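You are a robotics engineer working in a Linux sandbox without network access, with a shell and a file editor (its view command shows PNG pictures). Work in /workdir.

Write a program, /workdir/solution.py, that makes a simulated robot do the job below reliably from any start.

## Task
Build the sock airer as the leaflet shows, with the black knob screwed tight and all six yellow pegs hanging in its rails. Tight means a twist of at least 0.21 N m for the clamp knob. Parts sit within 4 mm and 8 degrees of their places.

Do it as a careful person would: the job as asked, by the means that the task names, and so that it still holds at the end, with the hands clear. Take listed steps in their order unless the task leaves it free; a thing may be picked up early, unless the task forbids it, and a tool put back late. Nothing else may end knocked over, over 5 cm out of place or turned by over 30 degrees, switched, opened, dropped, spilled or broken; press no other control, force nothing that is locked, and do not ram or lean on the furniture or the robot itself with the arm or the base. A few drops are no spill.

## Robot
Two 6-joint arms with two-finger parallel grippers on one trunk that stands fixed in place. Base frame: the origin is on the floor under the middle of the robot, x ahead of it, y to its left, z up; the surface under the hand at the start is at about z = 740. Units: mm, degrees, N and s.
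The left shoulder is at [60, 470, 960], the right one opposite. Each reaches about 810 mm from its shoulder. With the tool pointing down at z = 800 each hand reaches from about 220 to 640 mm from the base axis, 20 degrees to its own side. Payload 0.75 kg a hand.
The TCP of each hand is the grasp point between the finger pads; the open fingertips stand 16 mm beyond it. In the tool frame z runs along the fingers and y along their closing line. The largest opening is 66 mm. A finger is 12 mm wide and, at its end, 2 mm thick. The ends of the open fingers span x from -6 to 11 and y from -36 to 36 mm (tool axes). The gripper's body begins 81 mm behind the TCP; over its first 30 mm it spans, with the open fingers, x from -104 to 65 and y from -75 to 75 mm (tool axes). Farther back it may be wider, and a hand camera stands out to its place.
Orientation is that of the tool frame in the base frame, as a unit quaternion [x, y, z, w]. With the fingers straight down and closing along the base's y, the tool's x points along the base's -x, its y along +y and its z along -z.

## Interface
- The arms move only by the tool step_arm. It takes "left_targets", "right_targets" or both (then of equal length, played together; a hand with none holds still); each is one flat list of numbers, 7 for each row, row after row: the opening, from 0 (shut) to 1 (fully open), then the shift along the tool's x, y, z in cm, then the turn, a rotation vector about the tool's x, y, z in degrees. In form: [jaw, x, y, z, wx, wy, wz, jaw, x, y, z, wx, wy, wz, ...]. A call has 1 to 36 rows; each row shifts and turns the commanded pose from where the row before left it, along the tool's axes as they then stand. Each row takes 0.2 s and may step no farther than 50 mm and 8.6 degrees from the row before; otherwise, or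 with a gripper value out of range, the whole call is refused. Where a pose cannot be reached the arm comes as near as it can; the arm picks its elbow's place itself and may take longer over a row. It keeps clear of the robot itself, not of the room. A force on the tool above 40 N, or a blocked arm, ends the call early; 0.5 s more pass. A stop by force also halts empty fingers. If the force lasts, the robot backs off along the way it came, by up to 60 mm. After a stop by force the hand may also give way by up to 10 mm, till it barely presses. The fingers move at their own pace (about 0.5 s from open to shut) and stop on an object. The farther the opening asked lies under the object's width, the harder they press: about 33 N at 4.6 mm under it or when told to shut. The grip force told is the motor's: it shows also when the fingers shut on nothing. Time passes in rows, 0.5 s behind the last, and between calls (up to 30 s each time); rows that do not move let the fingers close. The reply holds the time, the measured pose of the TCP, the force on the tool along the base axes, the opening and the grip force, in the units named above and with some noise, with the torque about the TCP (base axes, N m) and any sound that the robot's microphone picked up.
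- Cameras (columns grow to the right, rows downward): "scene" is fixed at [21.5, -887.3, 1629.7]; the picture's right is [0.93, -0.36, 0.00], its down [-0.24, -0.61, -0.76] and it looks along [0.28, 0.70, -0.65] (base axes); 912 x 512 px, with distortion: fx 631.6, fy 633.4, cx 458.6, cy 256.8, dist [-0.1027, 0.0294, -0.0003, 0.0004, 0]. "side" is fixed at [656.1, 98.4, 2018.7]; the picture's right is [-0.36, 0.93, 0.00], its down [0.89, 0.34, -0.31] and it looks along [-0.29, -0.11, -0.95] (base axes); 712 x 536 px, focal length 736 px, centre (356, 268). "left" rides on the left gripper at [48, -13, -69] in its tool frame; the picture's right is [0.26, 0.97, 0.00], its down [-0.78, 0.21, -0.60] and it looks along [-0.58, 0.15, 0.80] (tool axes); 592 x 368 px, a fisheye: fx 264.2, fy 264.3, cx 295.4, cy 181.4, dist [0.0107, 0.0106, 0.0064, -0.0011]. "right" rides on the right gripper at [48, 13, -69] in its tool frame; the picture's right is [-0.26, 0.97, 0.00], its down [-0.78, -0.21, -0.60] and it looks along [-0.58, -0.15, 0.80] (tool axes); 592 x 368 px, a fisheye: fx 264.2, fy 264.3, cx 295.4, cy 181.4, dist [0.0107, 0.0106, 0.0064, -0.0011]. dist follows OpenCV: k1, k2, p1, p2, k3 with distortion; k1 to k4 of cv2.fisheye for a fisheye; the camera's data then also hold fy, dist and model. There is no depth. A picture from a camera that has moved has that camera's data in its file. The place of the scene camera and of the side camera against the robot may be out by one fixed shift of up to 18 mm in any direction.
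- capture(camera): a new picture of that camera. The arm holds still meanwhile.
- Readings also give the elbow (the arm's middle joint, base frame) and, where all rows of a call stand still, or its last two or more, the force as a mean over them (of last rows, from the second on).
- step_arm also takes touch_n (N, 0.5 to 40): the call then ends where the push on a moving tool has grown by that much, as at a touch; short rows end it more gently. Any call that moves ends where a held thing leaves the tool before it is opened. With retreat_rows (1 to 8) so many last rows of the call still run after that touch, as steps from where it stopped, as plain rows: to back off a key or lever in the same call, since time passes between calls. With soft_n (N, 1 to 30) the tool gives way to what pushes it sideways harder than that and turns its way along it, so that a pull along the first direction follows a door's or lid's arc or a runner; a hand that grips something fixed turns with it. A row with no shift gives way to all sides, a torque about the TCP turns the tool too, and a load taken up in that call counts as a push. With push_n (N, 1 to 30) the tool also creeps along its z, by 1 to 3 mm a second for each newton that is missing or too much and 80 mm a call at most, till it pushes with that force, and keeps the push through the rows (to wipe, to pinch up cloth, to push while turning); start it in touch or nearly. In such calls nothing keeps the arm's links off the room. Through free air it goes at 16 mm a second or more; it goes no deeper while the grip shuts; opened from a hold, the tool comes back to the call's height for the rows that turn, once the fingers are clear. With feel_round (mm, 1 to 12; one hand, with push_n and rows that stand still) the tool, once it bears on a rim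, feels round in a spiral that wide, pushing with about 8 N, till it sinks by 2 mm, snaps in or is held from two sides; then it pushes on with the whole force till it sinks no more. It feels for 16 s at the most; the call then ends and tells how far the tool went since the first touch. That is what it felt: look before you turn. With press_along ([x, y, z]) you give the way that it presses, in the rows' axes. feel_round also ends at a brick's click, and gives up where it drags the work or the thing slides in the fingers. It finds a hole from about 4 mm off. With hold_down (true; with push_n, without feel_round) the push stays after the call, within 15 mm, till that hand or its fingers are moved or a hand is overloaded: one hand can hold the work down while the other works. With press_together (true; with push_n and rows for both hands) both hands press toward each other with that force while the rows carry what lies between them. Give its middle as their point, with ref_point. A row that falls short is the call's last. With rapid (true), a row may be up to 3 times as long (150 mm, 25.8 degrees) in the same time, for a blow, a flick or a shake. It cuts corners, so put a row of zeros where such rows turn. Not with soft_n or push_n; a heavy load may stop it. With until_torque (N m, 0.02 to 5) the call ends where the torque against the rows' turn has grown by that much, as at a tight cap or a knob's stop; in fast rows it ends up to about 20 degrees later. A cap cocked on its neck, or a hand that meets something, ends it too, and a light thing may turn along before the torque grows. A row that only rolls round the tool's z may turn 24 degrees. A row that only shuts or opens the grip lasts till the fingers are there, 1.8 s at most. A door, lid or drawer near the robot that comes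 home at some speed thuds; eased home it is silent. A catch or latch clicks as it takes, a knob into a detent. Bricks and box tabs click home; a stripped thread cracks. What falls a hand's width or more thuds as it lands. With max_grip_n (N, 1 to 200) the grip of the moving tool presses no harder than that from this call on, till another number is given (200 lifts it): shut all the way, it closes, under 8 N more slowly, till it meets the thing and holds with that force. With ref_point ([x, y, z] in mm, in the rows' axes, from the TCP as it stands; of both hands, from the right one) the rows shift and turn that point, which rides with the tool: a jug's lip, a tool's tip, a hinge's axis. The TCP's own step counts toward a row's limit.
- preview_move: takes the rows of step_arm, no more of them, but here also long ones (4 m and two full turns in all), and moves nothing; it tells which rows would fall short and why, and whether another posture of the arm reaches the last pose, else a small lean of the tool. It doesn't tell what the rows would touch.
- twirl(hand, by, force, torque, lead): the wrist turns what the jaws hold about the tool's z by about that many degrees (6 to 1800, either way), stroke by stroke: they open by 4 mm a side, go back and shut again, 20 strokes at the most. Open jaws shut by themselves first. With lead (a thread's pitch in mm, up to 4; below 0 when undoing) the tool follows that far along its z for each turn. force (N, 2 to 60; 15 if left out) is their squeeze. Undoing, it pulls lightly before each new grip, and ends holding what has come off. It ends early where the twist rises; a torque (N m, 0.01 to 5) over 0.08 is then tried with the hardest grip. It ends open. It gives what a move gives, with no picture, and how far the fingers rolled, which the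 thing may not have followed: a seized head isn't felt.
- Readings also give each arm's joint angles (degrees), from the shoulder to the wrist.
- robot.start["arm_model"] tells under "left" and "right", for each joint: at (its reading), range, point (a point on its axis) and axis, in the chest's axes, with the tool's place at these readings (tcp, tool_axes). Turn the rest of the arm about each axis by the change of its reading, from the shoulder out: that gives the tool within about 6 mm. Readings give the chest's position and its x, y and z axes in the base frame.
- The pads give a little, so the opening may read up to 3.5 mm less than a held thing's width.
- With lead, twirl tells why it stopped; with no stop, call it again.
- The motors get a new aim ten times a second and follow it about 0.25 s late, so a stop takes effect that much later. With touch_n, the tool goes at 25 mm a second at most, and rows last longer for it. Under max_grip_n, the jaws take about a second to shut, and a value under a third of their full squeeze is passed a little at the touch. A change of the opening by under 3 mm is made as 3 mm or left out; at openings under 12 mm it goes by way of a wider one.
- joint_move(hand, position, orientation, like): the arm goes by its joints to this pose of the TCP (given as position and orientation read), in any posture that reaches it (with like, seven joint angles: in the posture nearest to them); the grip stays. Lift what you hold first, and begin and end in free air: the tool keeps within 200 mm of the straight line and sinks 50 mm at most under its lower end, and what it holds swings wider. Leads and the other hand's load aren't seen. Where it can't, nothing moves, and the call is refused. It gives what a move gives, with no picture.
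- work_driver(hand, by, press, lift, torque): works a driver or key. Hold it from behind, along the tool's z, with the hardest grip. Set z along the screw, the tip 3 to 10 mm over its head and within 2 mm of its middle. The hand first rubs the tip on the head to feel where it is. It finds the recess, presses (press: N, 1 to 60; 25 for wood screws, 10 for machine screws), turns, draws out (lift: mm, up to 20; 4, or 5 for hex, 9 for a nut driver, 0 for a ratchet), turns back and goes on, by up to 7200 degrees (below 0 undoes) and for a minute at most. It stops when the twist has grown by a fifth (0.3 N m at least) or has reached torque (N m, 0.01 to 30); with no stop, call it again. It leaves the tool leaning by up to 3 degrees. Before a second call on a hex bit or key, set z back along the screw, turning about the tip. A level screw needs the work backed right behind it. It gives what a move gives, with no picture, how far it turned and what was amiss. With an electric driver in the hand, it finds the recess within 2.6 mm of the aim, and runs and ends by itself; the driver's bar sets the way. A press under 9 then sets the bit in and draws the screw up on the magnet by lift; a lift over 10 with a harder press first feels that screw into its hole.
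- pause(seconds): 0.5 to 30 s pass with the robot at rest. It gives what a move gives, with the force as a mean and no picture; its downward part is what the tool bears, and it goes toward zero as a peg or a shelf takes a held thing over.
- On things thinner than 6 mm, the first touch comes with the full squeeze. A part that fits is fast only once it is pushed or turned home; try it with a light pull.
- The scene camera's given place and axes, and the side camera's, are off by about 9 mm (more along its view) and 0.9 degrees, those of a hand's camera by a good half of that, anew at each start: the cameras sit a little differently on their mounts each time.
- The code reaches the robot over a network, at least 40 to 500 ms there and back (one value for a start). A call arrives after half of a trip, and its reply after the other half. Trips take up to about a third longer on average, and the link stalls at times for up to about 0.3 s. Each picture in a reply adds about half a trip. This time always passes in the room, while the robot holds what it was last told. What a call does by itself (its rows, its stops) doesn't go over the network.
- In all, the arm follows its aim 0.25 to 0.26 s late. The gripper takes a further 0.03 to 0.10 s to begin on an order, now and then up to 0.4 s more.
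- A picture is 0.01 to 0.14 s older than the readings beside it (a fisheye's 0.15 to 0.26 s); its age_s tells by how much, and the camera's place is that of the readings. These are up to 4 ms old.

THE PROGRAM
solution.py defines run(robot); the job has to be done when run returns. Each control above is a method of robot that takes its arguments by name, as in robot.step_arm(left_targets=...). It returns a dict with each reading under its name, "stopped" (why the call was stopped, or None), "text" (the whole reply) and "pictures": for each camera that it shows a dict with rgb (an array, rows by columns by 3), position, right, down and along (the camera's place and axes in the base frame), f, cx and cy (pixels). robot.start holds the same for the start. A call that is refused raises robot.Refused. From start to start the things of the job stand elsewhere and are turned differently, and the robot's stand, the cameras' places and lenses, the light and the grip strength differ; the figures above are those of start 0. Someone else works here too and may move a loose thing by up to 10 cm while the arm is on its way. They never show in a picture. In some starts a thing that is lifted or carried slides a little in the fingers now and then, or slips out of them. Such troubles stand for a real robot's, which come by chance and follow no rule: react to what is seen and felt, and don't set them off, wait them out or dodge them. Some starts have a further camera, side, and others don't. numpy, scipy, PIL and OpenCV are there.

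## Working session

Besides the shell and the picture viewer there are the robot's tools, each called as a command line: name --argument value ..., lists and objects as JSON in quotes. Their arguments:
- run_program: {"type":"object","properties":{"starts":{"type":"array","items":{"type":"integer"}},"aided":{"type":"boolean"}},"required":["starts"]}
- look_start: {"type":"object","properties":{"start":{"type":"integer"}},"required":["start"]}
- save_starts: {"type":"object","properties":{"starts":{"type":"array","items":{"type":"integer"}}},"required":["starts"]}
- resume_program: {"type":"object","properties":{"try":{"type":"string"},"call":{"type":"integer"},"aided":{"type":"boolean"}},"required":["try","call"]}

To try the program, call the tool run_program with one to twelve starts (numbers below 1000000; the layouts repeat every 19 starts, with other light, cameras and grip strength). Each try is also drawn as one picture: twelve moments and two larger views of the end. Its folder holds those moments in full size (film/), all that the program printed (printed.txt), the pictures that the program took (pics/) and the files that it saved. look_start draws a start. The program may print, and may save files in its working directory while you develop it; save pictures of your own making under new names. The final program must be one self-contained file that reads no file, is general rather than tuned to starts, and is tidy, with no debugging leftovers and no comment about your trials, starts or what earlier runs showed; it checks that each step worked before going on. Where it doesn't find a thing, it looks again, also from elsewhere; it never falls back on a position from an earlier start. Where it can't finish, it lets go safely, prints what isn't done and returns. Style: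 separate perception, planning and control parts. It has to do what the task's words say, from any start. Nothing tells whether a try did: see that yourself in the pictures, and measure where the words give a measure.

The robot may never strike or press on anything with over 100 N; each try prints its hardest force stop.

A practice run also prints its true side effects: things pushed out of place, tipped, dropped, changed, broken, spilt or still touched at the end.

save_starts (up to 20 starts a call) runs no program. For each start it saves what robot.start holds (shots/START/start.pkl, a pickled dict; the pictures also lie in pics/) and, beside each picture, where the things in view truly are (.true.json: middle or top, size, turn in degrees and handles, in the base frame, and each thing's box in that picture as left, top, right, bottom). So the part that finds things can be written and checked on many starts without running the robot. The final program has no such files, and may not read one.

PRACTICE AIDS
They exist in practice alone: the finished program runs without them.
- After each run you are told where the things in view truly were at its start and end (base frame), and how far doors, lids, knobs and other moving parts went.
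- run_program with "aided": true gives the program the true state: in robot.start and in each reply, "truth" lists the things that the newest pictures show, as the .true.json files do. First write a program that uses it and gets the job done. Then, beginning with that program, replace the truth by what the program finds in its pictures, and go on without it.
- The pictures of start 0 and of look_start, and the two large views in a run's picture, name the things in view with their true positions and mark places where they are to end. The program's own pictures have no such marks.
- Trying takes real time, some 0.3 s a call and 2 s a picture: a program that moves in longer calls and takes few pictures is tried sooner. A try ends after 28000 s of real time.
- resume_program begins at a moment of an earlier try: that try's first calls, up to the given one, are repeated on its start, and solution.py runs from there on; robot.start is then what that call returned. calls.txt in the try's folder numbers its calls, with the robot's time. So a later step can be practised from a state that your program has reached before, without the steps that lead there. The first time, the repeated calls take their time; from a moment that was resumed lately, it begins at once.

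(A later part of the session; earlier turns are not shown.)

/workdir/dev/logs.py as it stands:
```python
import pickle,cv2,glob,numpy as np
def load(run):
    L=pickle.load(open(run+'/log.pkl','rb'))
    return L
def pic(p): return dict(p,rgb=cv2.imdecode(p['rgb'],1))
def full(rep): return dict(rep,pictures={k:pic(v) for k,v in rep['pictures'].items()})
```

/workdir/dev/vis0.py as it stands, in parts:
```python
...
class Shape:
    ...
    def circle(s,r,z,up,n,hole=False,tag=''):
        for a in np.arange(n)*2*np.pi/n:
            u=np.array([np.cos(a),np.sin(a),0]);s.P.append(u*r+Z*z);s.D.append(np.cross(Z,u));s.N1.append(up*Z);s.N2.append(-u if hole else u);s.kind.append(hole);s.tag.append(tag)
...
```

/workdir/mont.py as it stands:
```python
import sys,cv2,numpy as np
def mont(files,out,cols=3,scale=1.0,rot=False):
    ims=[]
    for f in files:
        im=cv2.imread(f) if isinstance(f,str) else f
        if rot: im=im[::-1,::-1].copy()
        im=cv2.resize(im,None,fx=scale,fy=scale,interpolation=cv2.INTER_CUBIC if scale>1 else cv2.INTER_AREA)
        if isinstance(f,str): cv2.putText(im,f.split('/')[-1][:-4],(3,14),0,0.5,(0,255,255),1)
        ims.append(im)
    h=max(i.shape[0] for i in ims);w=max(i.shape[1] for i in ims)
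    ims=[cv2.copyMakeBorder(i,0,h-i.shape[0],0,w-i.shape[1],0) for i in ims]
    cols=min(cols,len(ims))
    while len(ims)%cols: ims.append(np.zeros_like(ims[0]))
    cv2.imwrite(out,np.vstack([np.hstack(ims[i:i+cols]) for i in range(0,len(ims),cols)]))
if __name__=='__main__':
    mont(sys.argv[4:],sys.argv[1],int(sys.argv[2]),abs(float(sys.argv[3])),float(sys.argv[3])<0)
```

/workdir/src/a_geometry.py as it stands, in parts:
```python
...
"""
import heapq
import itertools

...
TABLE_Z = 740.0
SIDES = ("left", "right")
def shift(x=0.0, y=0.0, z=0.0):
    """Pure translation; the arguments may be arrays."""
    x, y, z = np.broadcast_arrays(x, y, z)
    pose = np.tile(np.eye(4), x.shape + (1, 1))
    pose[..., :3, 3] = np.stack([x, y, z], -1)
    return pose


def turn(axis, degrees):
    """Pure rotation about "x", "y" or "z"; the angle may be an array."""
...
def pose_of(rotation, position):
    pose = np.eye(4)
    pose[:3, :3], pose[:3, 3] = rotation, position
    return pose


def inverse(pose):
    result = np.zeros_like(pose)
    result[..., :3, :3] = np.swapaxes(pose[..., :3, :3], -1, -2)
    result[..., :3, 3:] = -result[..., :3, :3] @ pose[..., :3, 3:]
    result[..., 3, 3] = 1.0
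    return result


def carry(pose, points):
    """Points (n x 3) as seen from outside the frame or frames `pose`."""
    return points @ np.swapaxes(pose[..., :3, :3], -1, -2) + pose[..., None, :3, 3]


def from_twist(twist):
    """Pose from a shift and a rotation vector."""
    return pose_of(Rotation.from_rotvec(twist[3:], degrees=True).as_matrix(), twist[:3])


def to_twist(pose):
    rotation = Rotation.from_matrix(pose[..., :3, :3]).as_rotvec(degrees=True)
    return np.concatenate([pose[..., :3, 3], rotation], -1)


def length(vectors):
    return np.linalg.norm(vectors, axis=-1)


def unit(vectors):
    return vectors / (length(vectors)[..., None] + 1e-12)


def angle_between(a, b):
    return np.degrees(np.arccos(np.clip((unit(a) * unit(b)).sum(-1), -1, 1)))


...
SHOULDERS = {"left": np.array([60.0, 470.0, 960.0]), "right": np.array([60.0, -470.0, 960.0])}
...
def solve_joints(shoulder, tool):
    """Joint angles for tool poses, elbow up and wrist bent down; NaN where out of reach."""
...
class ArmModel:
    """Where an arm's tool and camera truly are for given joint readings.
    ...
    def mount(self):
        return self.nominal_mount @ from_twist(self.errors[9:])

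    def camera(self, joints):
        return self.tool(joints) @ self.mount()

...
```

View /workdir/view/a.png

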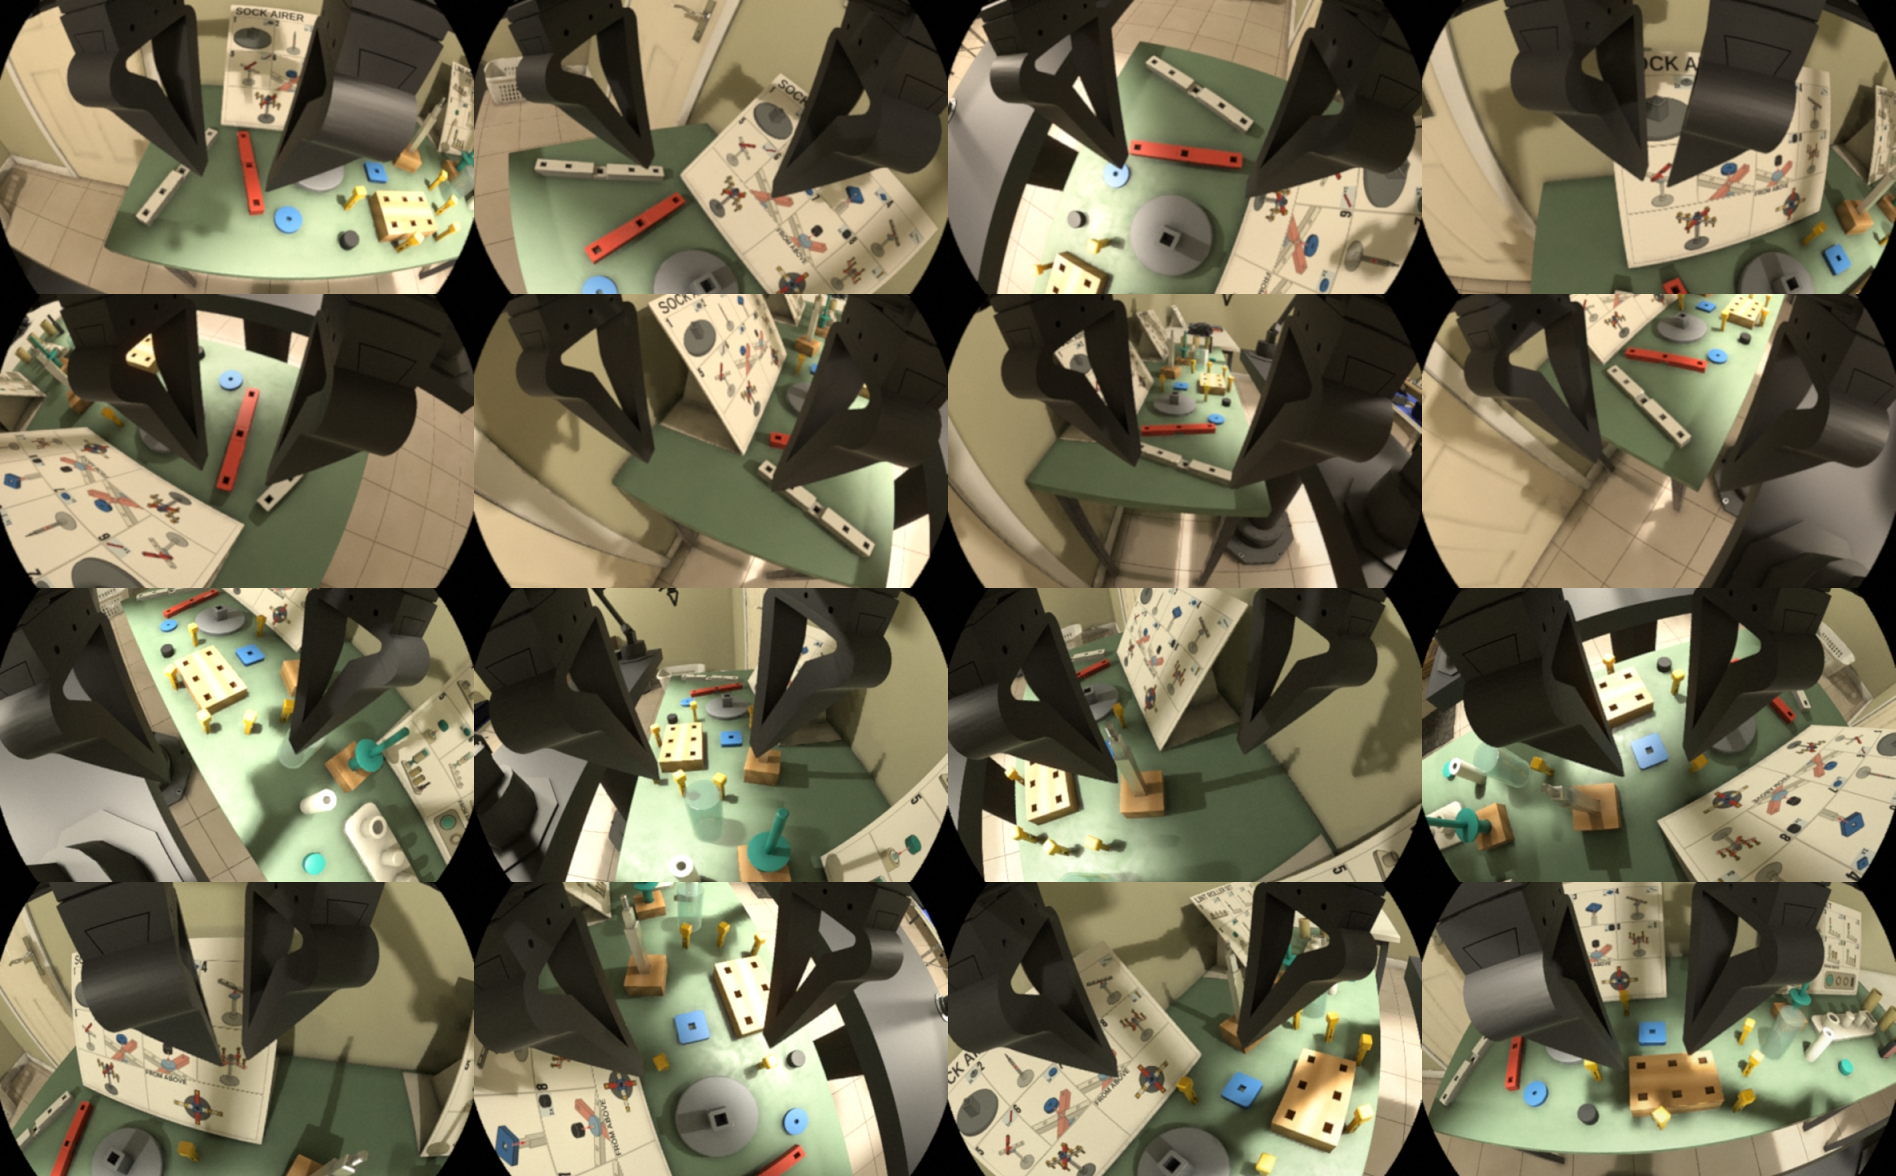

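```bash
cd /workdir && cat > src/b_models.py <<'EOF'


# ======================================================================================
# Models of the things
# ======================================================================================

class Shape:
    """A thing's solids (boxes and upright drums) and sample points along its edges.

    Each edge sample has a direction and the normals of the two faces that meet there.
    """

    def __init__(self, colour, step=4.0):
        self.colour, self.step = colour, step
        self.solids = []
        self.edges = np.zeros((0, 4, 3))
        self.hollow = np.zeros(0, bool)

    def _add(self, points, direction, first, second, hollow=False):
        samples = np.stack(np.broadcast_arrays(points, direction, first, second), 1)
        self.edges = np.concatenate([self.edges, samples])
        self.hollow = np.concatenate([self.hollow, np.full(len(samples), hollow)])

    def line(self, a, b, first, second, hollow=False, step=None):
        a, b = np.array(a, float), np.array(b, float)
        count = max(2, round(length(b - a) / (step or self.step)))
        along = (np.arange(count)[:, None] + 1) / (count + 1)
        self._add(a + (b - a) * along, unit(b - a), first, second, hollow)

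    def rim(self, centre, hx, hy, facing, hollow=False, corner=0.0):
        """A level rectangle on a face that looks up (facing 1) or down (-1)."""
        out, step = (-1, 2.0) if hollow else (1, None)
        for s in (1, -1):
            for along, across in (((hx - corner) * X, s * hy * Y), ((hy - corner) * Y, s * hx * X)):
                self.line(centre + across - along, centre + across + along,
                          facing * Z, out * unit(across), hollow, step)

    def ring(self, radius, z, facing, hollow=False):
        angles = np.linspace(0, 2 * np.pi, max(16, round(6.3 * radius / self.step)), endpoint=False)
        out = np.stack([np.cos(angles), np.sin(angles), 0 * angles], 1)
        self._add(out * radius + z * Z, np.cross(Z, out), facing * Z, -out if hollow else out, hollow)

    def uprights(self, hx, hy, z0, z1, x=0.0):
        for sx, sy in itertools.product((1, -1), repeat=2):
            self.line([x + sx * hx, sy * hy, z0], [x + sx * hx, sy * hy, z1], sx * X, sy * Y)

    def solid(self, hx, hy, z0, z1, x=0.0, is_round=False):
        self.solids.append((np.array([x, 0, (z0 + z1) / 2]), np.array([hx, hy, (z1 - z0) / 2]), is_round))

    def box(self, hx, hy, z0, z1, x=0.0, corner=0.0):
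        self.solid(hx, hy, z0, z1, x)
        self.rim(np.array([x, 0, z1]), hx, hy, 1, corner=corner)
        self.rim(np.array([x, 0, z0]), hx, hy, -1, corner=corner)
        if corner < 4:
            self.uprights(hx - 0.2 * corner, hy - 0.2 * corner, z0, z1, x)

    def drum(self, radius, z0, z1):
        self.solid(radius, radius, z0, z1, is_round=True)
        self.ring(radius, z1, 1)
        self.ring(radius, z0, -1)

    def slot(self, x, y, hx, hy, z0, z1):
        """A rectangular hole through the thing."""
        self.rim(np.array([x, y, z1]), hx, hy, 1, hollow=True)
        self.rim(np.array([x, y, z0]), hx, hy, -1, hollow=True)

    def corners(self):
        signs = np.array(list(itertools.product((-1, 1), repeat=3)))
        return np.concatenate([centre + half * signs for centre, half, _ in self.solids])

    def middle(self):
        corners = self.corners()
        return (corners.min(0) + corners.max(0)) / 2

    def outline_from(self, eye):
        """Edge samples, with the sides of the drums as they appear from `eye`."""
        sides = Shape(self.colour, self.step / 2)
        for centre, half, is_round in self.solids:
            distance = length(eye[:2] - centre[:2])
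            if is_round and half[2] > 8 and distance > 1.5 * half[0]:
                towards = unit((eye - centre) * [1, 1, 0])
                cosine = half[0] / distance
                for s in (1, -1):
                    out = cosine * towards + s * np.sqrt(1 - cosine ** 2) * np.cross(Z, towards)
                    foot = centre + out * half[0]
                    sides.line(foot - Z * half[2], foot + Z * half[2], towards, -towards)
        return np.concatenate([self.edges, sides.edges]), np.concatenate([self.hollow, sides.hollow])


SOCKET_TOP, POST_SEAT = 50.0, 5.0
POST_SHOULDER, SPIGOT_TOP, STUD_TOP = 150.0, 180.0, 202.0
HUB_HEIGHT, RAIL_HEIGHT, DISC_HEIGHT, KNOB_HEIGHT, PEG_STEM = 12.0, 18.0, 10.0, 22.0, 50.0
PEG_HOLES = {"white rail": (-112.3, -62.2, 62.2, 112.3), "red rail": (-85.2, 85.2)}


def rail_shape(name, colour, half_length, bridge):
    rail = Shape(colour)
    arm = (half_length - 13.2) / 2
    for s in (1, -1):
        rail.box(arm, 12.45, 0, RAIL_HEIGHT, x=s * (13.2 + arm))
        for z, facing in zip(bridge, (-Z, Z)):
            rail.line([-13, s * 12.45, z], [13, s * 12.45, z], facing, s * Y)
    rail.solid(13.2, 12.45, *bridge)
    rail.slot(0, 0, 6.2, 6.2, *bridge)
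    for x in PEG_HOLES[name]:
        rail.slot(x, 0, 6.4, 5.4, 0, RAIL_HEIGHT)
    return rail


def make_shapes():
    base = Shape("grey", 5.0)
    base.drum(69.5, 1.9, 14)
    base.solid(16, 16, 14, SOCKET_TOP)
    base.rim(SOCKET_TOP * Z, 16, 16, 1, corner=2)
    base.rim(SOCKET_TOP * Z, 9.2, 9.2, 1, hollow=True)
    base.uprights(15.7, 15.7, 16, SOCKET_TOP - 2)

    post = Shape("metal", 3.0)
    post.box(8.9, 8.9, 0, POST_SHOULDER + 0.3)
    post.solid(5.9, 5.9, POST_SHOULDER, SPIGOT_TOP)
    post.uprights(5.9, 5.9, POST_SHOULDER, SPIGOT_TOP - 2)
    post.rim((SPIGOT_TOP - 1.7) * Z, 5.9, 5.9, 1)
    post.solid(4, 4, SPIGOT_TOP, STUD_TOP, is_round=True)
    post.ring(3.8, STUD_TOP, 1)

    hub = Shape("blue")
    hub.box(27, 27, 0, HUB_HEIGHT, corner=6)
    hub.slot(0, 0, 6.15, 6.15, 0, HUB_HEIGHT)

    disc = Shape("blue", 3.0)
    disc.drum(24.7, 0, DISC_HEIGHT)
    disc.ring(4.7, DISC_HEIGHT, 1, hollow=True)
    disc.ring(4.7, 0, -1, hollow=True)

    knob = Shape("black", 2.5)
    knob.drum(15.2, 0, KNOB_HEIGHT)

    peg = Shape("yellow", 2.5)
    peg.solid(5.9, 4.95, 0, PEG_STEM)
    peg.uprights(5.9, 4.95, 0, PEG_STEM)
    peg.rim(0 * Z, 5.9, 4.95, -1)
    peg.box(9.95, 9, PEG_STEM, 64.3, corner=2)

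    post_block = Shape("wood", 5.0)
    post_block.box(35, 35, 0, 40, corner=2)

    peg_block = Shape("wood", 6.0)
    peg_block.box(72, 48, 0, 36, corner=2)
    for x, y in itertools.product((-52, 0, 52), (-28, 28)):
        peg_block.rim(np.array([x, y, 36]), 6.5, 6.5, 1, hollow=True)

    cover = Shape("clear")
    cover.drum(27.5, 0, 106)

    return {"base": base, "post": post, "hub": hub, "disc": disc, "knob": knob, "peg": peg,
            "white rail": rail_shape("white rail", "white", 127.2, (0, 9)),
            "red rail": rail_shape("red rail", "red", 100.0, (9, RAIL_HEIGHT)),
            "post block": post_block, "peg block": peg_block, "cover": cover}


SHAPES = make_shapes()


class Thing:
    """One thing in the room, with its pose in the base frame."""

    def __init__(self, kind, pose):
        self.kind, self.shape, self.pose = kind, SHAPES[kind], pose

    def middle(self):
        return carry(self.pose, self.shape.middle()[None])[0]


def finger_section(z, opening, inner, outer):
    """Corners of a cut through the finger on the tool's +y side."""
    back = 16 - z
    return [[x, opening / 2 + y, z] for x in (-1.5 - 0.352 * back, 9 + 0.2 * back) for y in (inner, outer)]


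def finger_hulls(opening):
    """Convex pieces that together cover both fingers, in the tool frame."""
    blade = finger_section(16, opening, 0, 2) + finger_section(-35, opening, 4.8, 24)
    root = finger_section(-35, opening, 4, 38) + finger_section(-67, opening, 7, 38)
    return [np.array(piece) * [1, s, 1] for piece in (blade, root) for s in (1, -1)]


def finger_outline(opening, eye):
    """Points and directions of the fingers' edges that stand out as seen from `eye`."""
    edges = Shape("black", 2.0)
    for s in (1, -1):
        tip, knuckle = (np.array(finger_section(z, opening, 0.095 * (16 - z), 2 + 0.433 * (16 - z))) * [1, s, 1]
                        for z in (12, -18))
        edges.line(tip[3], knuckle[3], Z, Z)
        if opening > 25 and opening / 2 - s * eye[1] > 12:
            edges.line(tip[0], tip[0] + 1.55 * (knuckle[0] - tip[0]), Z, Z)
            edges.line([-1, s * opening / 2, 16], [7, s * opening / 2, 16], Z, Z, step=1.3)
    return edges.edges[:, 0], edges.edges[:, 1]
EOF
cat > src/c_vision.py <<'EOF'


# ======================================================================================
# Perception: pictures, and fitting the things' edges to them
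# ======================================================================================

class View:
    """One picture of a hand camera, with the joint readings and the opening at that moment."""

    def __init__(self, picture, model, joints, opening):
        self.image = picture["rgb"].astype(np.float32)
        self.focal = np.array([picture["f"], picture["fy"]])
        self.centre = np.array([picture["cx"], picture["cy"]])
        self.lens = np.array(picture["dist"])
        self.model, self.joints, self.opening = model, joints, opening
        self.correction = np.zeros(6)
        self.update()

    def update(self):
        """Recomputes the camera's pose and the part of the picture that the fingers hide."""
        self.camera = self.model.camera(self.joints) @ from_twist(self.correction)
        self.tool = self.camera @ inverse(self.model.mount())
        hidden = np.ones(self.image.shape[:2], np.uint8)
        cv2.circle(hidden, tuple(int(c) for c in self.centre), 290, 0, -1)
        steps = np.linspace(0, 1, 8, endpoint=False)[:, None]
        for hull in finger_hulls(self.opening):
            points = carry(inverse(self.model.mount()), hull)
            points[:, 2] = np.maximum(points[:, 2], 2)
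            flat = (points[:, :2] / points[:, 2:]).astype(np.float32)
            corners = unit(points[cv2.convexHull(flat, returnPoints=False)[:, 0]])
            border = corners[:, None] * (1 - steps) + np.roll(corners, -1, 0)[:, None] * steps
            cv2.fillPoly(hidden, [np.round(self.pixels(border.reshape(-1, 3))).astype(np.int32)], 1)
        hidden[[0, -1]] = hidden[:, [0, -1]] = 1
        self.hidden = cv2.dilate(hidden, np.ones((7, 7), np.uint8)) > 0

    def _stretch(self, angle):
        k, square = self.lens.astype(angle.dtype), angle * angle
        return 1 + square * (k[0] + square * (k[1] + square * (k[2] + square * k[3])))

    def pixels(self, points):
        """Pixels of points given in the camera's frame."""
        radius = np.hypot(points[..., 0], points[..., 1]) + 1e-6
        angle = np.arctan2(radius, points[..., 2])
        return points[..., :2] * (angle * self._stretch(angle) / radius)[..., None] * self.focal + self.centre

    def project(self, points):
        return self.pixels(carry(inverse(self.camera), points))

    def rays(self, pixels):
        """Directions, in the camera's frame, that belong to pixels."""
        flat = (pixels - self.centre) / self.focal
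        angle = radius = length(flat) + 1e-9
        for _ in range(6):
            angle = radius / self._stretch(angle)
        return np.concatenate([flat * (np.sin(angle) / radius)[..., None], np.cos(angle)[..., None]], -1)

    def cells(self, pixels):
        """Row and column indices of pixels; those outside fall on the hidden border."""
        height, width = self.hidden.shape
        cells = np.clip(pixels + 0.5, 0, [width - 1, height - 1]).astype(int)
        return cells[..., 1], cells[..., 0]

    def contrast_across(self, pixels, normals, reach):
        """Colour contrast along short lines across an edge: offsets, and one row for each line."""
        offsets = np.arange(-reach - 1, reach + 1.01, 0.5)
        lines = pixels[:, None] + normals[:, None] * offsets[:, None]
        colours = 0
        for side in (-1, 0, 1):
            at = (lines + side * normals[:, None, ::-1] * [1, -1]).astype(np.float32)
            colours += cv2.remap(self.image, at, None, cv2.INTER_CUBIC, borderMode=cv2.BORDER_REPLICATE) / 3
        change = length(colours[:, 4:] - colours[:, :-4])
        return offsets[2:-2], change / (colours[:, 2:-2].mean(-1) + 40) * 160


def blocked(eye, points, thing, margin):
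    """Which of the points the thing, grown by `margin`, hides from `eye`."""
    eye, points = carry(inverse(thing.pose), eye[None])[0], carry(inverse(thing.pose), points)
    way = points - eye + 1e-9
    hit = np.zeros(len(points), bool)
    for centre, half, is_round in thing.shape.solids:
        ends = (centre - eye + np.array([[[-1]], [[1]]]) * (half + margin)) / way
        enter, leave = ends.min(0).max(1), ends.max(0).min(1)
        if is_round:
            a, b = (way[:, :2] ** 2).sum(1), way[:, :2] @ (eye - centre)[:2]
            root = np.sqrt(np.maximum(b * b - a * (length((eye - centre)[:2]) ** 2 - (half[0] + margin) ** 2), 0))
            enter, leave = np.maximum(enter, (-b - root) / a), np.minimum(leave, (-b + root) / a)
        hit |= (enter < leave) & (enter < 1) & (leave > 0)
    return hit


class EdgeSamples:
    """Points on model edges as one view should show them, and where it does show edges."""

    def __init__(self, view, frame, points, directions, spacing):
        self.view, self.points = view, points
        local = carry(frame, points)
        self.pixels = view.pixels(local)
        tangents = (view.pixels(carry(frame, points + 0.1 * directions)) - self.pixels) / 0.1
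        self.normals = unit(tangents)[:, ::-1] * [-1, 1]
        self.worth = np.minimum(length(tangents) * spacing / 3, 1)
        self.weights = self.worth

    @classmethod
    def of(cls, view, thing, others):
        """The edges of the thing that neither it, the fingers nor the other things hide."""
        eye = view.camera[:3, 3]
        own_eye = carry(inverse(thing.pose), eye[None])[0]
        edges, hollow = thing.shape.outline_from(own_eye)
        sight = own_eye - edges[:, 0]
        facing = (unit(sight)[:, None] * edges[:, 2:]).sum(-1)
        thin = (facing.min(1) > 0) & (facing.min(1) < length(sight) / 900)
        keep = np.where(hollow, facing[:, 0] > 0.15, (facing.max(1) > 0.05) & ~thin)
        edges = edges[keep]
        world = carry(thing.pose, edges[:, 0])
        keep = ~view.hidden[view.cells(view.project(world))] & ~blocked(eye, world, thing, -0.6)
        for other in others:
            if other is not thing and keep.any() and may_overlap(eye, thing, other):
                keep &= ~blocked(eye, world + unit(eye - world) * 3, other, 0.8)
        return cls(view, inverse(view.camera) @ thing.pose, edges[keep, 0], edges[keep, 1], thing.shape.step)

    def match(self, spread):
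        """Takes for each sample the best edge within some `spread` pixels."""
        offsets, contrast = self.view.contrast_across(self.pixels, self.normals, max(3, round(2.5 * spread)))
        inner = contrast[:, 1:-1]
        peaks = (inner >= contrast[:, :-2]) & (inner > contrast[:, 2:]) & (inner > 9)
        merit = peaks * np.sqrt(inner) * np.exp(-offsets[1:-1] ** 2 / (2 * spread ** 2))
        best, rows = merit.argmax(1) + 1, np.arange(len(merit))
        a, b, c = (contrast[rows, best + k] for k in (-1, 0, 1))
        self.offsets = offsets[best] + 0.25 * (a - c) / np.minimum(a - 2 * b + c, -1e-6)
        self.found = self.pixels + self.normals * self.offsets[:, None]
        self.weights = self.worth * (merit.max(1) > 0) * np.minimum(b / 35, 1)
        return self

    def linearise(self, frame):
        """Misfits in pixels, and their slopes for a twist of the points in their own frame."""
        local = carry(frame, self.points)
        pixels = self.view.pixels(local)
        moved = self.view.pixels(local + 0.01 * frame[:3, :3].T[:, None])
        slopes = ((moved - pixels) * self.normals).sum(-1).T / 0.01
        return pixels, np.hstack([slopes, np.radians(np.cross(self.points, slopes))])

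    def equations(self, frame, spread):
        """Robust normal equations for a twist of the points in their own frame."""
        pixels, slopes = self.linearise(frame)
        misfit = ((pixels - self.found) * self.normals).sum(1)
        weighted = slopes * (self.weights / (1 + (2 * misfit / spread) ** 2) / spread ** 2)[:, None]
        return weighted.T @ slopes, weighted.T @ misfit

    def support(self):
        """How much of the outline the picture bears out, and how much it could."""
        return np.array([(self.worth * (self.weights > 0) * (np.abs(self.offsets) < 0.9)).sum(), self.worth.sum()])


def may_overlap(eye, a, b):
    """Whether two things can overlap in a picture taken from `eye`."""
    sights = [thing.middle() - eye for thing in (a, b)]
    sizes = [min(1, thing.shape.radius / length(sight)) for thing, sight in zip((a, b), sights)]
    return angle_between(*sights) < np.degrees(np.arcsin(sizes).sum())
EOF
python3 - <<'EOF'
import pickle
d=pickle.load(open('/workdir/shots/0/start.pkl','rb'));print(repr(d['pictures']['left']['right']),d['pictures']['left']['position'],d['left_orientation'],d['left_position'],d['left_joint angles'])
EOF
```

```text
array([-0.2542,  0.9671,  0.0117]) [ 277.9  125.8 1059.3] [0.001, 1.0, 0.004, -0.004] [325.7, 139.5, 989.9] [51.2, 14.0, 0.0, 85.0, 0.1, 81.7, 51.0]
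```

```bash
cd /workdir && python3 - <<'EOF'
import re
s=open('src/b_models.py').read()
s=s.replace('''    def middle(self):
        corners = self.corners()
        return (corners.min(0) + corners.max(0)) / 2
''','''    @functools.cached_property
    def middle(self):
        return (self.corners.min(0) + self.corners.max(0)) / 2

    @functools.cached_property
    def radius(self):
        return length(self.corners - self.middle).max()
''').replace('''    def corners(self):''','''    @functools.cached_property
    def corners(self):''').replace("self.shape.middle()[None]","self.shape.middle[None]")
open('src/b_models.py','w').write(s)
s=open('src/a_geometry.py').read()
s=s.replace("import heapq\n","import functools\nimport heapq\n")
s=s.replace('''def length(vectors):''','''def adjoint(pose):
    """Matrix that turns a twist in the frame `pose` into the same twist in the outer frame."""
    rotation = pose[:3, :3]
    lever = np.radians(np.cross(pose[:3, 3], rotation.T).T)
    return np.block([[rotation, lever], [np.zeros((3, 3)), rotation]])


def length(vectors):''')
open('src/a_geometry.py','w').write(s)
EOF
cat >> src/c_vision.py <<'EOF'


def freedom(thing, frame, spreads):
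    """The thing's own twists that stand for one standard deviation along each axis of `frame`."""
    return adjoint(inverse(thing.pose) @ frame) * np.asarray(spreads, float)


def lying_freedom(thing, mm, degrees):
    """Freedom of a thing that rests on the table."""
    return freedom(thing, shift(*thing.middle()), [mm, mm, 0, 0, 0, degrees])


ARM_SPREADS = np.array([1.5, 1.5, 1.5, 3, 3, 3, 8, 8, 10, 2, 2, 4.5, 0.35, 0.35, 0.35])
VIEW_SPREADS = np.array([0.6, 0.6, 0.6, 0.12, 0.12, 0.12])


def error_slopes(pose_now, model):
    """Twists of `pose_now()` for one standard deviation of each of the arm's errors."""
    errors, before, slopes = model.errors, inverse(pose_now()), []
    for nudge in 0.01 * np.diag(ARM_SPREADS):
        model.errors = errors + nudge
        slopes.append(before @ pose_now())
    model.errors = errors
    return to_twist(np.array(slopes)).T / 0.01


def adjust(views, loose, schedule, fixed=(), screens=(), view_spreads=VIEW_SPREADS, calibrate=False):
    """Moves things, and the cameras a little, till the things' edges lie on those in the pictures.

    `loose` maps things to their freedom, `fixed` things only steady the cameras and `screens`
    only hide. `schedule` gives the search widths in pixels. With `calibrate` the arms' errors
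    are fitted too, helped by the fingers' outline. Returns the support for each thing.
    """
    models = list(dict.fromkeys(view.model for view in views)) if calibrate else []
    columns, size = {}, 0
    for item in [*views, *loose, *models]:
        width = 15 if item in models else 6
        columns[item], size = np.arange(size, size + width), size + width
    x = np.zeros(size)
    for model in models:
        x[columns[model]] = model.errors / ARM_SPREADS
    first_poses = {thing: thing.pose for thing in loose}
    things = [*loose, *fixed]

    def settle():
        for model in models:
            model.errors = x[columns[model]] * ARM_SPREADS
        for view in views:
            view.correction = x[columns[view]] * view_spreads
            view.update()
        for thing, twists in loose.items():
            thing.pose = first_poses[thing] @ from_twist(twists @ x[columns[thing]])

    def add(samples, frame, spread, *blocks):
        matrix, vector = samples.equations(frame, spread)
        index = np.concatenate([columns[item] for item, _ in blocks])
        slopes = np.hstack([slope for _, slope in blocks])
        normal[np.ix_(index, index)] += slopes.T @ matrix @ slopes
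        gradient[index] += slopes.T @ vector

    settle()
    for spread in schedule:
        seen = {(view, thing): EdgeSamples.of(view, thing, [*things, *screens]) for view in views for thing in things}
        seen = {key: samples.match(spread) for key, samples in seen.items() if len(samples.points) > 3}
        fingers, arm_slopes = {}, {}
        for view in views if calibrate else ():
            mount = view.model.mount()
            outline = finger_outline(view.opening, mount[:3, 3])
            fingers[view] = EdgeSamples(view, inverse(mount), *outline, 2.0).match(2 * spread - 1)
            arm_slopes[view] = error_slopes(lambda v=view: v.model.camera(v.joints), view.model)
        for _ in range(2):
            normal, gradient = np.eye(size), x.copy()
            for (view, thing), samples in seen.items():
                frame = inverse(view.camera) @ thing.pose
                from_camera = -adjoint(inverse(frame))
                blocks = [(view, from_camera * view_spreads)]
                blocks += [(thing, loose[thing])] if thing in loose else []
                blocks += [(view.model, from_camera @ arm_slopes[view])] if calibrate else []
                add(samples, frame, spread, *blocks)
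            for view, samples in fingers.items():
                mount = view.model.mount()
                add(samples, inverse(mount), 2 * spread - 1, (view.model, -adjoint(mount) @ np.diag(ARM_SPREADS)[9:]))
            x -= np.linalg.solve(normal, gradient)
            settle()
    support = {thing: np.zeros(2) for thing in things}
    for (_, thing), samples in seen.items():
        support[thing] += samples.support()
    return support


def rough_calibration(views):
    """First fit of the arms' errors: red, blue and yellow spots must agree between the views."""
    spots = []
    for index, view in enumerate(views):
        colours = colour_maps(view)
        for kind, (colour, height, least, most) in enumerate(LANDMARKS):
            count, labels, stats, centres = cv2.connectedComponentsWithStats((colours[colour] > 0.5).astype(np.uint8))
            cut = set(labels[cv2.dilate(view.hidden.astype(np.uint8), np.ones((3, 3), np.uint8)) > 0])
            for label in set(range(1, count)) - cut:
                ray = view.rays(centres[label])
                dip = -(view.camera[:3, :3] @ ray)[2]
                distance = (view.camera[2, 3] - TABLE_Z - height) / max(dip, 0.01)
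                if dip > 0.5 and least < stats[label, cv2.CC_STAT_AREA] * (distance / view.focal[0]) ** 2 < most:
                    rows, cols = np.nonzero(labels == label)
                    spots.append((index, kind, view.rays(np.c_[cols, rows]), TABLE_Z + height))
    index, kind = (np.array([spot[k] for spot in spots]) for k in (0, 1))
    a, b = np.nonzero(np.triu((kind[:, None] == kind) & (index[:, None] != index)))
    models = list(dict.fromkeys(view.model for view in views))
    rays = np.array([mean_ray(views[i].camera, r) for i, _, r, _ in spots])
    heights = np.array([spot[3] for spot in spots])

    def differences(x):
        for model, part in zip(models, x.reshape(len(models), 9)):
            model.errors[:9] = part * ARM_SPREADS[:9]
        cameras = np.array([view.model.camera(view.joints) for view in views])[index]
        ways = (cameras[:, :3, :3] @ rays[:, :, None])[..., 0]
        places = cameras[:, :2, 3] + ways[:, :2] * ((heights - cameras[:, 2, 3]) / ways[:, 2])[:, None]
        return places[a] - places[b]

    x = np.zeros(9 * len(models))
    for spread in np.geomspace(50, 4, 16):
        misfit = differences(x)
        slopes = np.stack([(differences(x + nudge) - misfit) / 0.01 for nudge in 0.01 * np.eye(len(x))], -1)
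        trust = np.where(kind[a] == 2, 0.5 * (spread < 20), 1.0)
        weights = trust * np.exp(-(misfit ** 2).sum(1) / (2 * spread ** 2)) / max(spread / 2, 5) ** 2
        x -= np.linalg.solve(np.einsum("n,nij,nik->jk", weights, slopes, slopes) + np.eye(len(x)),
                             np.einsum("n,nij,ni->j", weights, slopes, misfit) + x)
    differences(x)
    for view in views:
        view.update()


def mean_ray(camera, rays):
    """The ray to the middle of the level patch that the given rays cover."""
    dips = np.maximum(-(rays @ camera[2, :3]), 0.2)
    return unit((rays / dips[:, None] ** 4).sum(0))


LANDMARKS = (("red", 14, 2500, 9000), ("blue", 8, 900, 4500), ("yellow", 42, 200, 1400))


def colour_maps(view):
    f = cv2.GaussianBlur(view.image, (0, 0), 1) + 6
    r, g, b = f[..., 0], f[..., 1], f[..., 2]
    return {'red': (r > 1.7 * g) & (r > 1.7 * b), 'blue': (b > 1.35 * r) & (b > 1.1 * g), 'yellow': (g > 2.0 * b) & (r > g) & (r < 1.6 * g)}
EOF
cat > dev/lib.py <<'EOF'
import sys,glob,pickle,time,json
sys.path[:0]=['/workdir/dev','/workdir']
exec(compile(''.join(open(f).read() for f in sorted(glob.glob('/workdir/src/*.py'))),'/workdir/all.py','exec'))
open('/workdir/all.py','w').write(''.join(open(f).read() for f in sorted(glob.glob('/workdir/src/*.py'))))
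from logs import load,full,pic
from mont import mont
np.set_printoptions(suppress=True,linewidth=220,precision=2)
cv2.setNumThreads(1)
KIND={'airer base':'base','airer post':'post','square hub':'hub','white rail':'white rail','red rail':'red rail','sock peg':'peg','round clamp disc':'disc','clamp knob':'knob','peg block':'peg block','post block':'post block','roller cover':'cover'}
def tcp(rep,h): return pose_of(Rotation.from_quat(rep[h+'_orientation']).as_matrix(),rep[h+'_position'])
def campose(p): return pose_of(Rotation.from_matrix(np.c_[p['right'],p['down'],p['along']]).as_matrix(),p['position'])
def survey_views(run,use_cam=True):
    L=load(run);models={h:ArmModel(h) for h in SIDES};views=[];st=L[0][2];truth={}
    rm={h:inverse(tcp(st,h))@campose(st['pictures'][h]) for h in SIDES}
    for n,k,r in L:
        if isinstance(r,dict):
            for t in r.get('truth',[]): truth.setdefault((t['name'],round(t['centre'][0]/8),round(t['centre'][1]/8)),t)
        if n in('step_arm','start'): last=r
        if n=='capture':
            h=k['camera'];p=pic(r['pictures'][h]);T=campose(p)@inverse(rm[h]) if use_cam else tcp(last,h)
            views.append(View(p,models[h],solve_joints(SHOULDERS[h],T),last[h+'_width']))
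    return models,views,list(truth.values())
def truth_things(truth):
    return [Thing(KIND[t['name']],shift(*t['centre'][:2],t['foot_top_z'][0])@turn('z',t['yaw'])) for t in truth if t['name'] in KIND and t['tilt']<5]
def draw(v,things,sc=2,gamma=.8,match=False):
    im=cv2.resize((255*(v.image[...,::-1]/255)**gamma).astype(np.uint8),None,fx=sc,fy=sc,interpolation=cv2.INTER_CUBIC)
    for t in things:
        s=EdgeSamples.of(v,t,things)
        if len(s.points)<2: continue
        s.match(1)
        for p,o,w in zip(s.pixels,s.offsets,s.weights): cv2.circle(im,tuple(np.round(((p+.5)*sc-.5)*16).astype(int)),int(6*sc),(255,0,255) if w>0 and abs(o)<.9 or not match else (255,255,0),-1,cv2.LINE_AA,4)
    return im[::-1,::-1].copy()
EOF
cat > dev/t2.py <<'EOF'
exec(open('/workdir/dev/lib.py').read())
out={}
for run in sorted(glob.glob('runs/007_*')):
    t0=time.time();models,views,truth=survey_views(run);things=truth_things(truth)
    adjust(views,{},(4,3,2,1,1),calibrate=True)
    rough_calibration(views);e0={h:models[h].errors.copy() for h in SIDES};c0=[v.camera for v in views];t1=time.time()
    # place truth by common planar shift search
    loose={t:lying_freedom(t,8,2) for t in things if t.kind!='cover'}
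    sup=adjust(views,loose,(7,6,5,4,3,3,2,2,1.5,1,1),calibrate=True)
    d=np.array([to_twist(inverse(a)@v.camera) for a,v in zip(c0,views)])
    print(run[9:],'t',round(t1-t0,1),round(time.time()-t1,1),'rough err',np.abs(d).max(0),'corr',np.std([v.correction for v in views],0),'sup',np.array([s[0]/s[1] for s in sup.values()]))
    out[run]=({h:models[h].errors for h in SIDES},[v.correction for v in views],[(t.kind,t.pose) for t in things])
pickle.dump(out,open('dev/cal7.pkl','wb'))
EOF
python3 dev/t2.py
```

```text
start1007 t 1.3 4.7 rough err [ 9.44  8.39 14.7   0.74  0.94  1.3 ] corr [0.29 0.27 0.22 0.06 0.1  0.05] sup [0.77 0.82 0.86 0.76 0.8  0.85 0.77 0.74 0.76 0.74 0.83 0.83 0.82 0.78 0.89]
start11 t 1.3 4.6 rough err [12.56 13.1  14.84  1.24  1.25  1.19] corr [0.3  0.21 0.24 0.06 0.06 0.06] sup [0.82 0.78 0.96 0.63 0.89 0.82 0.81 0.84 0.81 0.78 0.85 0.82 0.77 0.77 0.89]
start123456 t 1.2 4.7 rough err [11.84 13.62 14.96  1.35  1.27  0.71] corr [0.34 0.27 0.4  0.08 0.08 0.07] sup [0.73 0.63 0.64 0.73 0.79 0.53 0.75 0.58 0.38 0.49 0.41 0.79 0.77 0.54 0.57]
start2 t 1.2 4.7 rough err [14.47 14.36 18.43  1.21  1.    1.64] corr [0.3  0.21 0.17 0.09 0.06 0.09] sup [0.87 0.87 0.98 0.6  0.93 0.86 0.88 0.86 0.86 0.88 0.91 0.88 0.98 0.89 0.9 ]
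start3 t 1.2 4.8 rough err [ 5.9  10.27 11.95  1.18  0.85  0.72] corr [0.3  0.26 0.21 0.09 0.08 0.07] sup [0.83 0.84 0.95 0.87 0.92 0.86 0.84 0.84 0.8  0.86 0.85 0.84 0.91 0.83 0.9 ]
start39 t 1.2 4.8 rough err [ 3.14  3.25 11.27  1.01  0.89  1.39] corr [0.21 0.28 0.25 0.06 0.07 0.05] sup [0.85 0.88 0.95 0.82 0.86 0.83 0.91 0.9  0.87 0.9  0.78 0.91 0.92 0.89 0.96]
start4 t 1.2 4.4 rough err [12.94  9.98  7.43  1.02  0.81  1.16] corr [0.14 0.26 0.34 0.08 0.07 0.07] sup [0.84 0.41 0.95 0.86 0.85 0.89 0.89 0.91 0.86 0.86 0.85 0.87 0.94 0.9  0.89]
start5 t 1.2 4.6 rough err [8.6  7.99 6.43 0.69 0.61 0.75] corr [0.23 0.19 0.19 0.05 0.04 0.05] sup [0.79 0.83 0.92 0.87 0.9  0.79 0.84 0.83 0.73 0.85 0.87 0.87 0.96 0.79 0.91]
start6 t 1.2 5.0 rough err [7.18 6.62 8.   0.89 0.87 1.53] corr [0.3  0.32 0.25 0.06 0.07 0.06] sup [0.84 0.9  0.94 0.81 0.86 0.86 0.91 0.74 0.86 0.79 0.85 0.9  0.94 0.92 0.94]
start7 t 1.3 4.7 rough err [10.1   8.1  12.65  0.84  1.12  1.22] corr [0.28 0.27 0.17 0.06 0.07 0.05] sup [0.86 0.86 0.96 0.88 0.9  0.9  0.84 0.84 0.89 0.89 0.88 0.9  0.95 0.91 0.95]
start8 t 1.2 4.5 rough err [6.14 7.23 7.83 1.07 0.73 1.54] corr [0.3  0.34 0.22 0.04 0.08 0.06] sup [0.79 0.81 0.93 0.85 0.89 0.8  0.83 0.83 0.76 0.76 0.82 0.89 0.89 0.77 0.88]
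start9 t 1.2 4.5 rough err [7.64 5.33 7.56 1.47 1.13 1.7 ] corr [0.24 0.26 0.27 0.08 0.06 0.07] sup [0.85 0.88 0.94 0.92 0.93 0.84 0.84 0.85 0.85 0.86 0.86 0.81 0.96 0.85 0.9 ]
```

```bash
cd /workdir && cat >> dev/lib.py <<'EOF'
def calibrated(run):
    models,views,truth=survey_views(run);e,c,th=pickle.load(open('/workdir/dev/cal7.pkl','rb'))[run]
    for h in SIDES: models[h].errors=e[h].copy()
    for v,cc in zip(views,c): v.correction=cc;v.update()
    return models,views,[Thing(k,p) for k,p in th],truth
EOF
cat > dev/t3.py <<'EOF'
exec(open('/workdir/dev/lib.py').read())
data={}
yy,xx=np.mgrid[0:368:2,0:592:2];PX=np.c_[xx.ravel(),yy.ravel()].astype(float)
for run in sorted(glob.glob('runs/007_*')):
    models,views,things,truth=calibrated(run);cv=[t for t in things if t.kind=='cover'][0].pose[:2,3]-[410,-415]
    for v in views:
        eye=v.camera[:3,3];R=v.rays(PX)@v.camera[:3,:3].T;ok=(R[:,2]<-.45)&~v.hidden[yy.ravel(),xx.ravel()]
        G=eye+R[ok]*((740-eye[2])/R[ok,2])[:,None];col=cv2.GaussianBlur(v.image,(0,0),1)[yy.ravel(),xx.ravel()][ok]
        k=(G[:,0]>270+cv[0])&(G[:,0]<590+cv[0])&(G[:,1]>-440+cv[1])&(G[:,1]<330+cv[1]);G=G[k];col=col[k]
        if len(G)<50: continue
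        near=np.array([blocked(eye,G,t,3) for t in things]);ins=np.array([blocked(eye,G,t,-2.5) for t in things])
        data.setdefault((run,v.model.side,'table'),[]).append(col[~near.any(0)])
        for i,t in enumerate(things): data.setdefault((run,v.model.side,t.kind),[]).append(col[ins[i]&(near.sum(0)==1)])
data={k:np.vstack(v) for k,v in data.items()};pickle.dump(data,open('dev/col.pkl','wb'))
EOF
python3 dev/t3.py; cat > dev/t4.py <<'EOF'
exec(open('/workdir/dev/lib.py').read())
data=pickle.load(open('dev/col.pkl','rb'))
def feat(c):
    l=np.log(c+8);return np.c_[l[:,0]-l[:,1],l[:,2]-l[:,1],l[:,1]]
COL={'table':(0,160,0),'base':(128,128,128),'post':(255,0,255),'hub':(255,0,0),'disc':(255,120,0),'knob':(0,0,0),'peg':(0,220,255),'white rail':(200,200,0),'red rail':(0,0,255),'post block':(0,70,140),'peg block':(80,140,220),'cover':(140,0,70)}
ims=[]
for run in sorted(glob.glob('runs/007_*')):
    im=np.full((420,460,3),255,np.uint8)
    for h in SIDES:
        t=np.median(feat(data[run,h,'table']),0);print(run[9:],h,t,end=' | ')
        for k in COL:
            c=data.get((run,h,k));
            if c is None or not len(c): continue
            f=feat(c[np.random.permutation(len(c))[:1500 if k=='table' else 300]])-t
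            for a,b,_ in f: cv2.circle(im,(int(160+a*190),int(150-b*190)),1,COL[k],-1)
    print();cv2.putText(im,run[9:],(300,20),0,.6,(0,0,0));cv2.line(im,(160,0),(160,420),(0,0,0));cv2.line(im,(0,150),(460,150),(0,0,0));ims.append(im)
mont(ims,'view/a.png',4,1)
EOF
python3 dev/t4.py
```

```text
start1007 left [-0.07 -0.3   4.78] | start1007 right [-0.1  -0.26  5.04] | 
start11 left [-0.1  -0.26  4.52] | start11 right [-0.11 -0.18  4.98] | 
start123456 left [-0.14 -0.23  4.77] | start123456 right [-0.11 -0.24  4.94] | 
start2 left [-0.13 -0.22  4.45] | start2 right [-0.14 -0.23  4.77] | 
start3 left [-0.09 -0.23  4.39] | start3 right [-0.09 -0.21  4.65] | 
start39 left [-0.2  -0.17  4.56] | start39 right [-0.19 -0.13  4.73] | 
start4 left [-0.11 -0.24  4.55] | start4 right [-0.14 -0.21  4.64] | 
start5 left [-0.06 -0.24  4.48] | start5 right [-0.08 -0.17  4.6 ] | 
start6 left [-0.1  -0.24  4.61] | start6 right [-0.1  -0.2   4.84] | 
start7 left [-0.19 -0.2   4.78] | start7 right [-0.16 -0.22  4.79] | 
start8 left [-0.16 -0.22  4.4 ] | start8 right [-0.16 -0.15  4.97] | 
start9 left [-0.12 -0.27  4.61] | start9 right [-0.09 -0.22  5.02] | 
```

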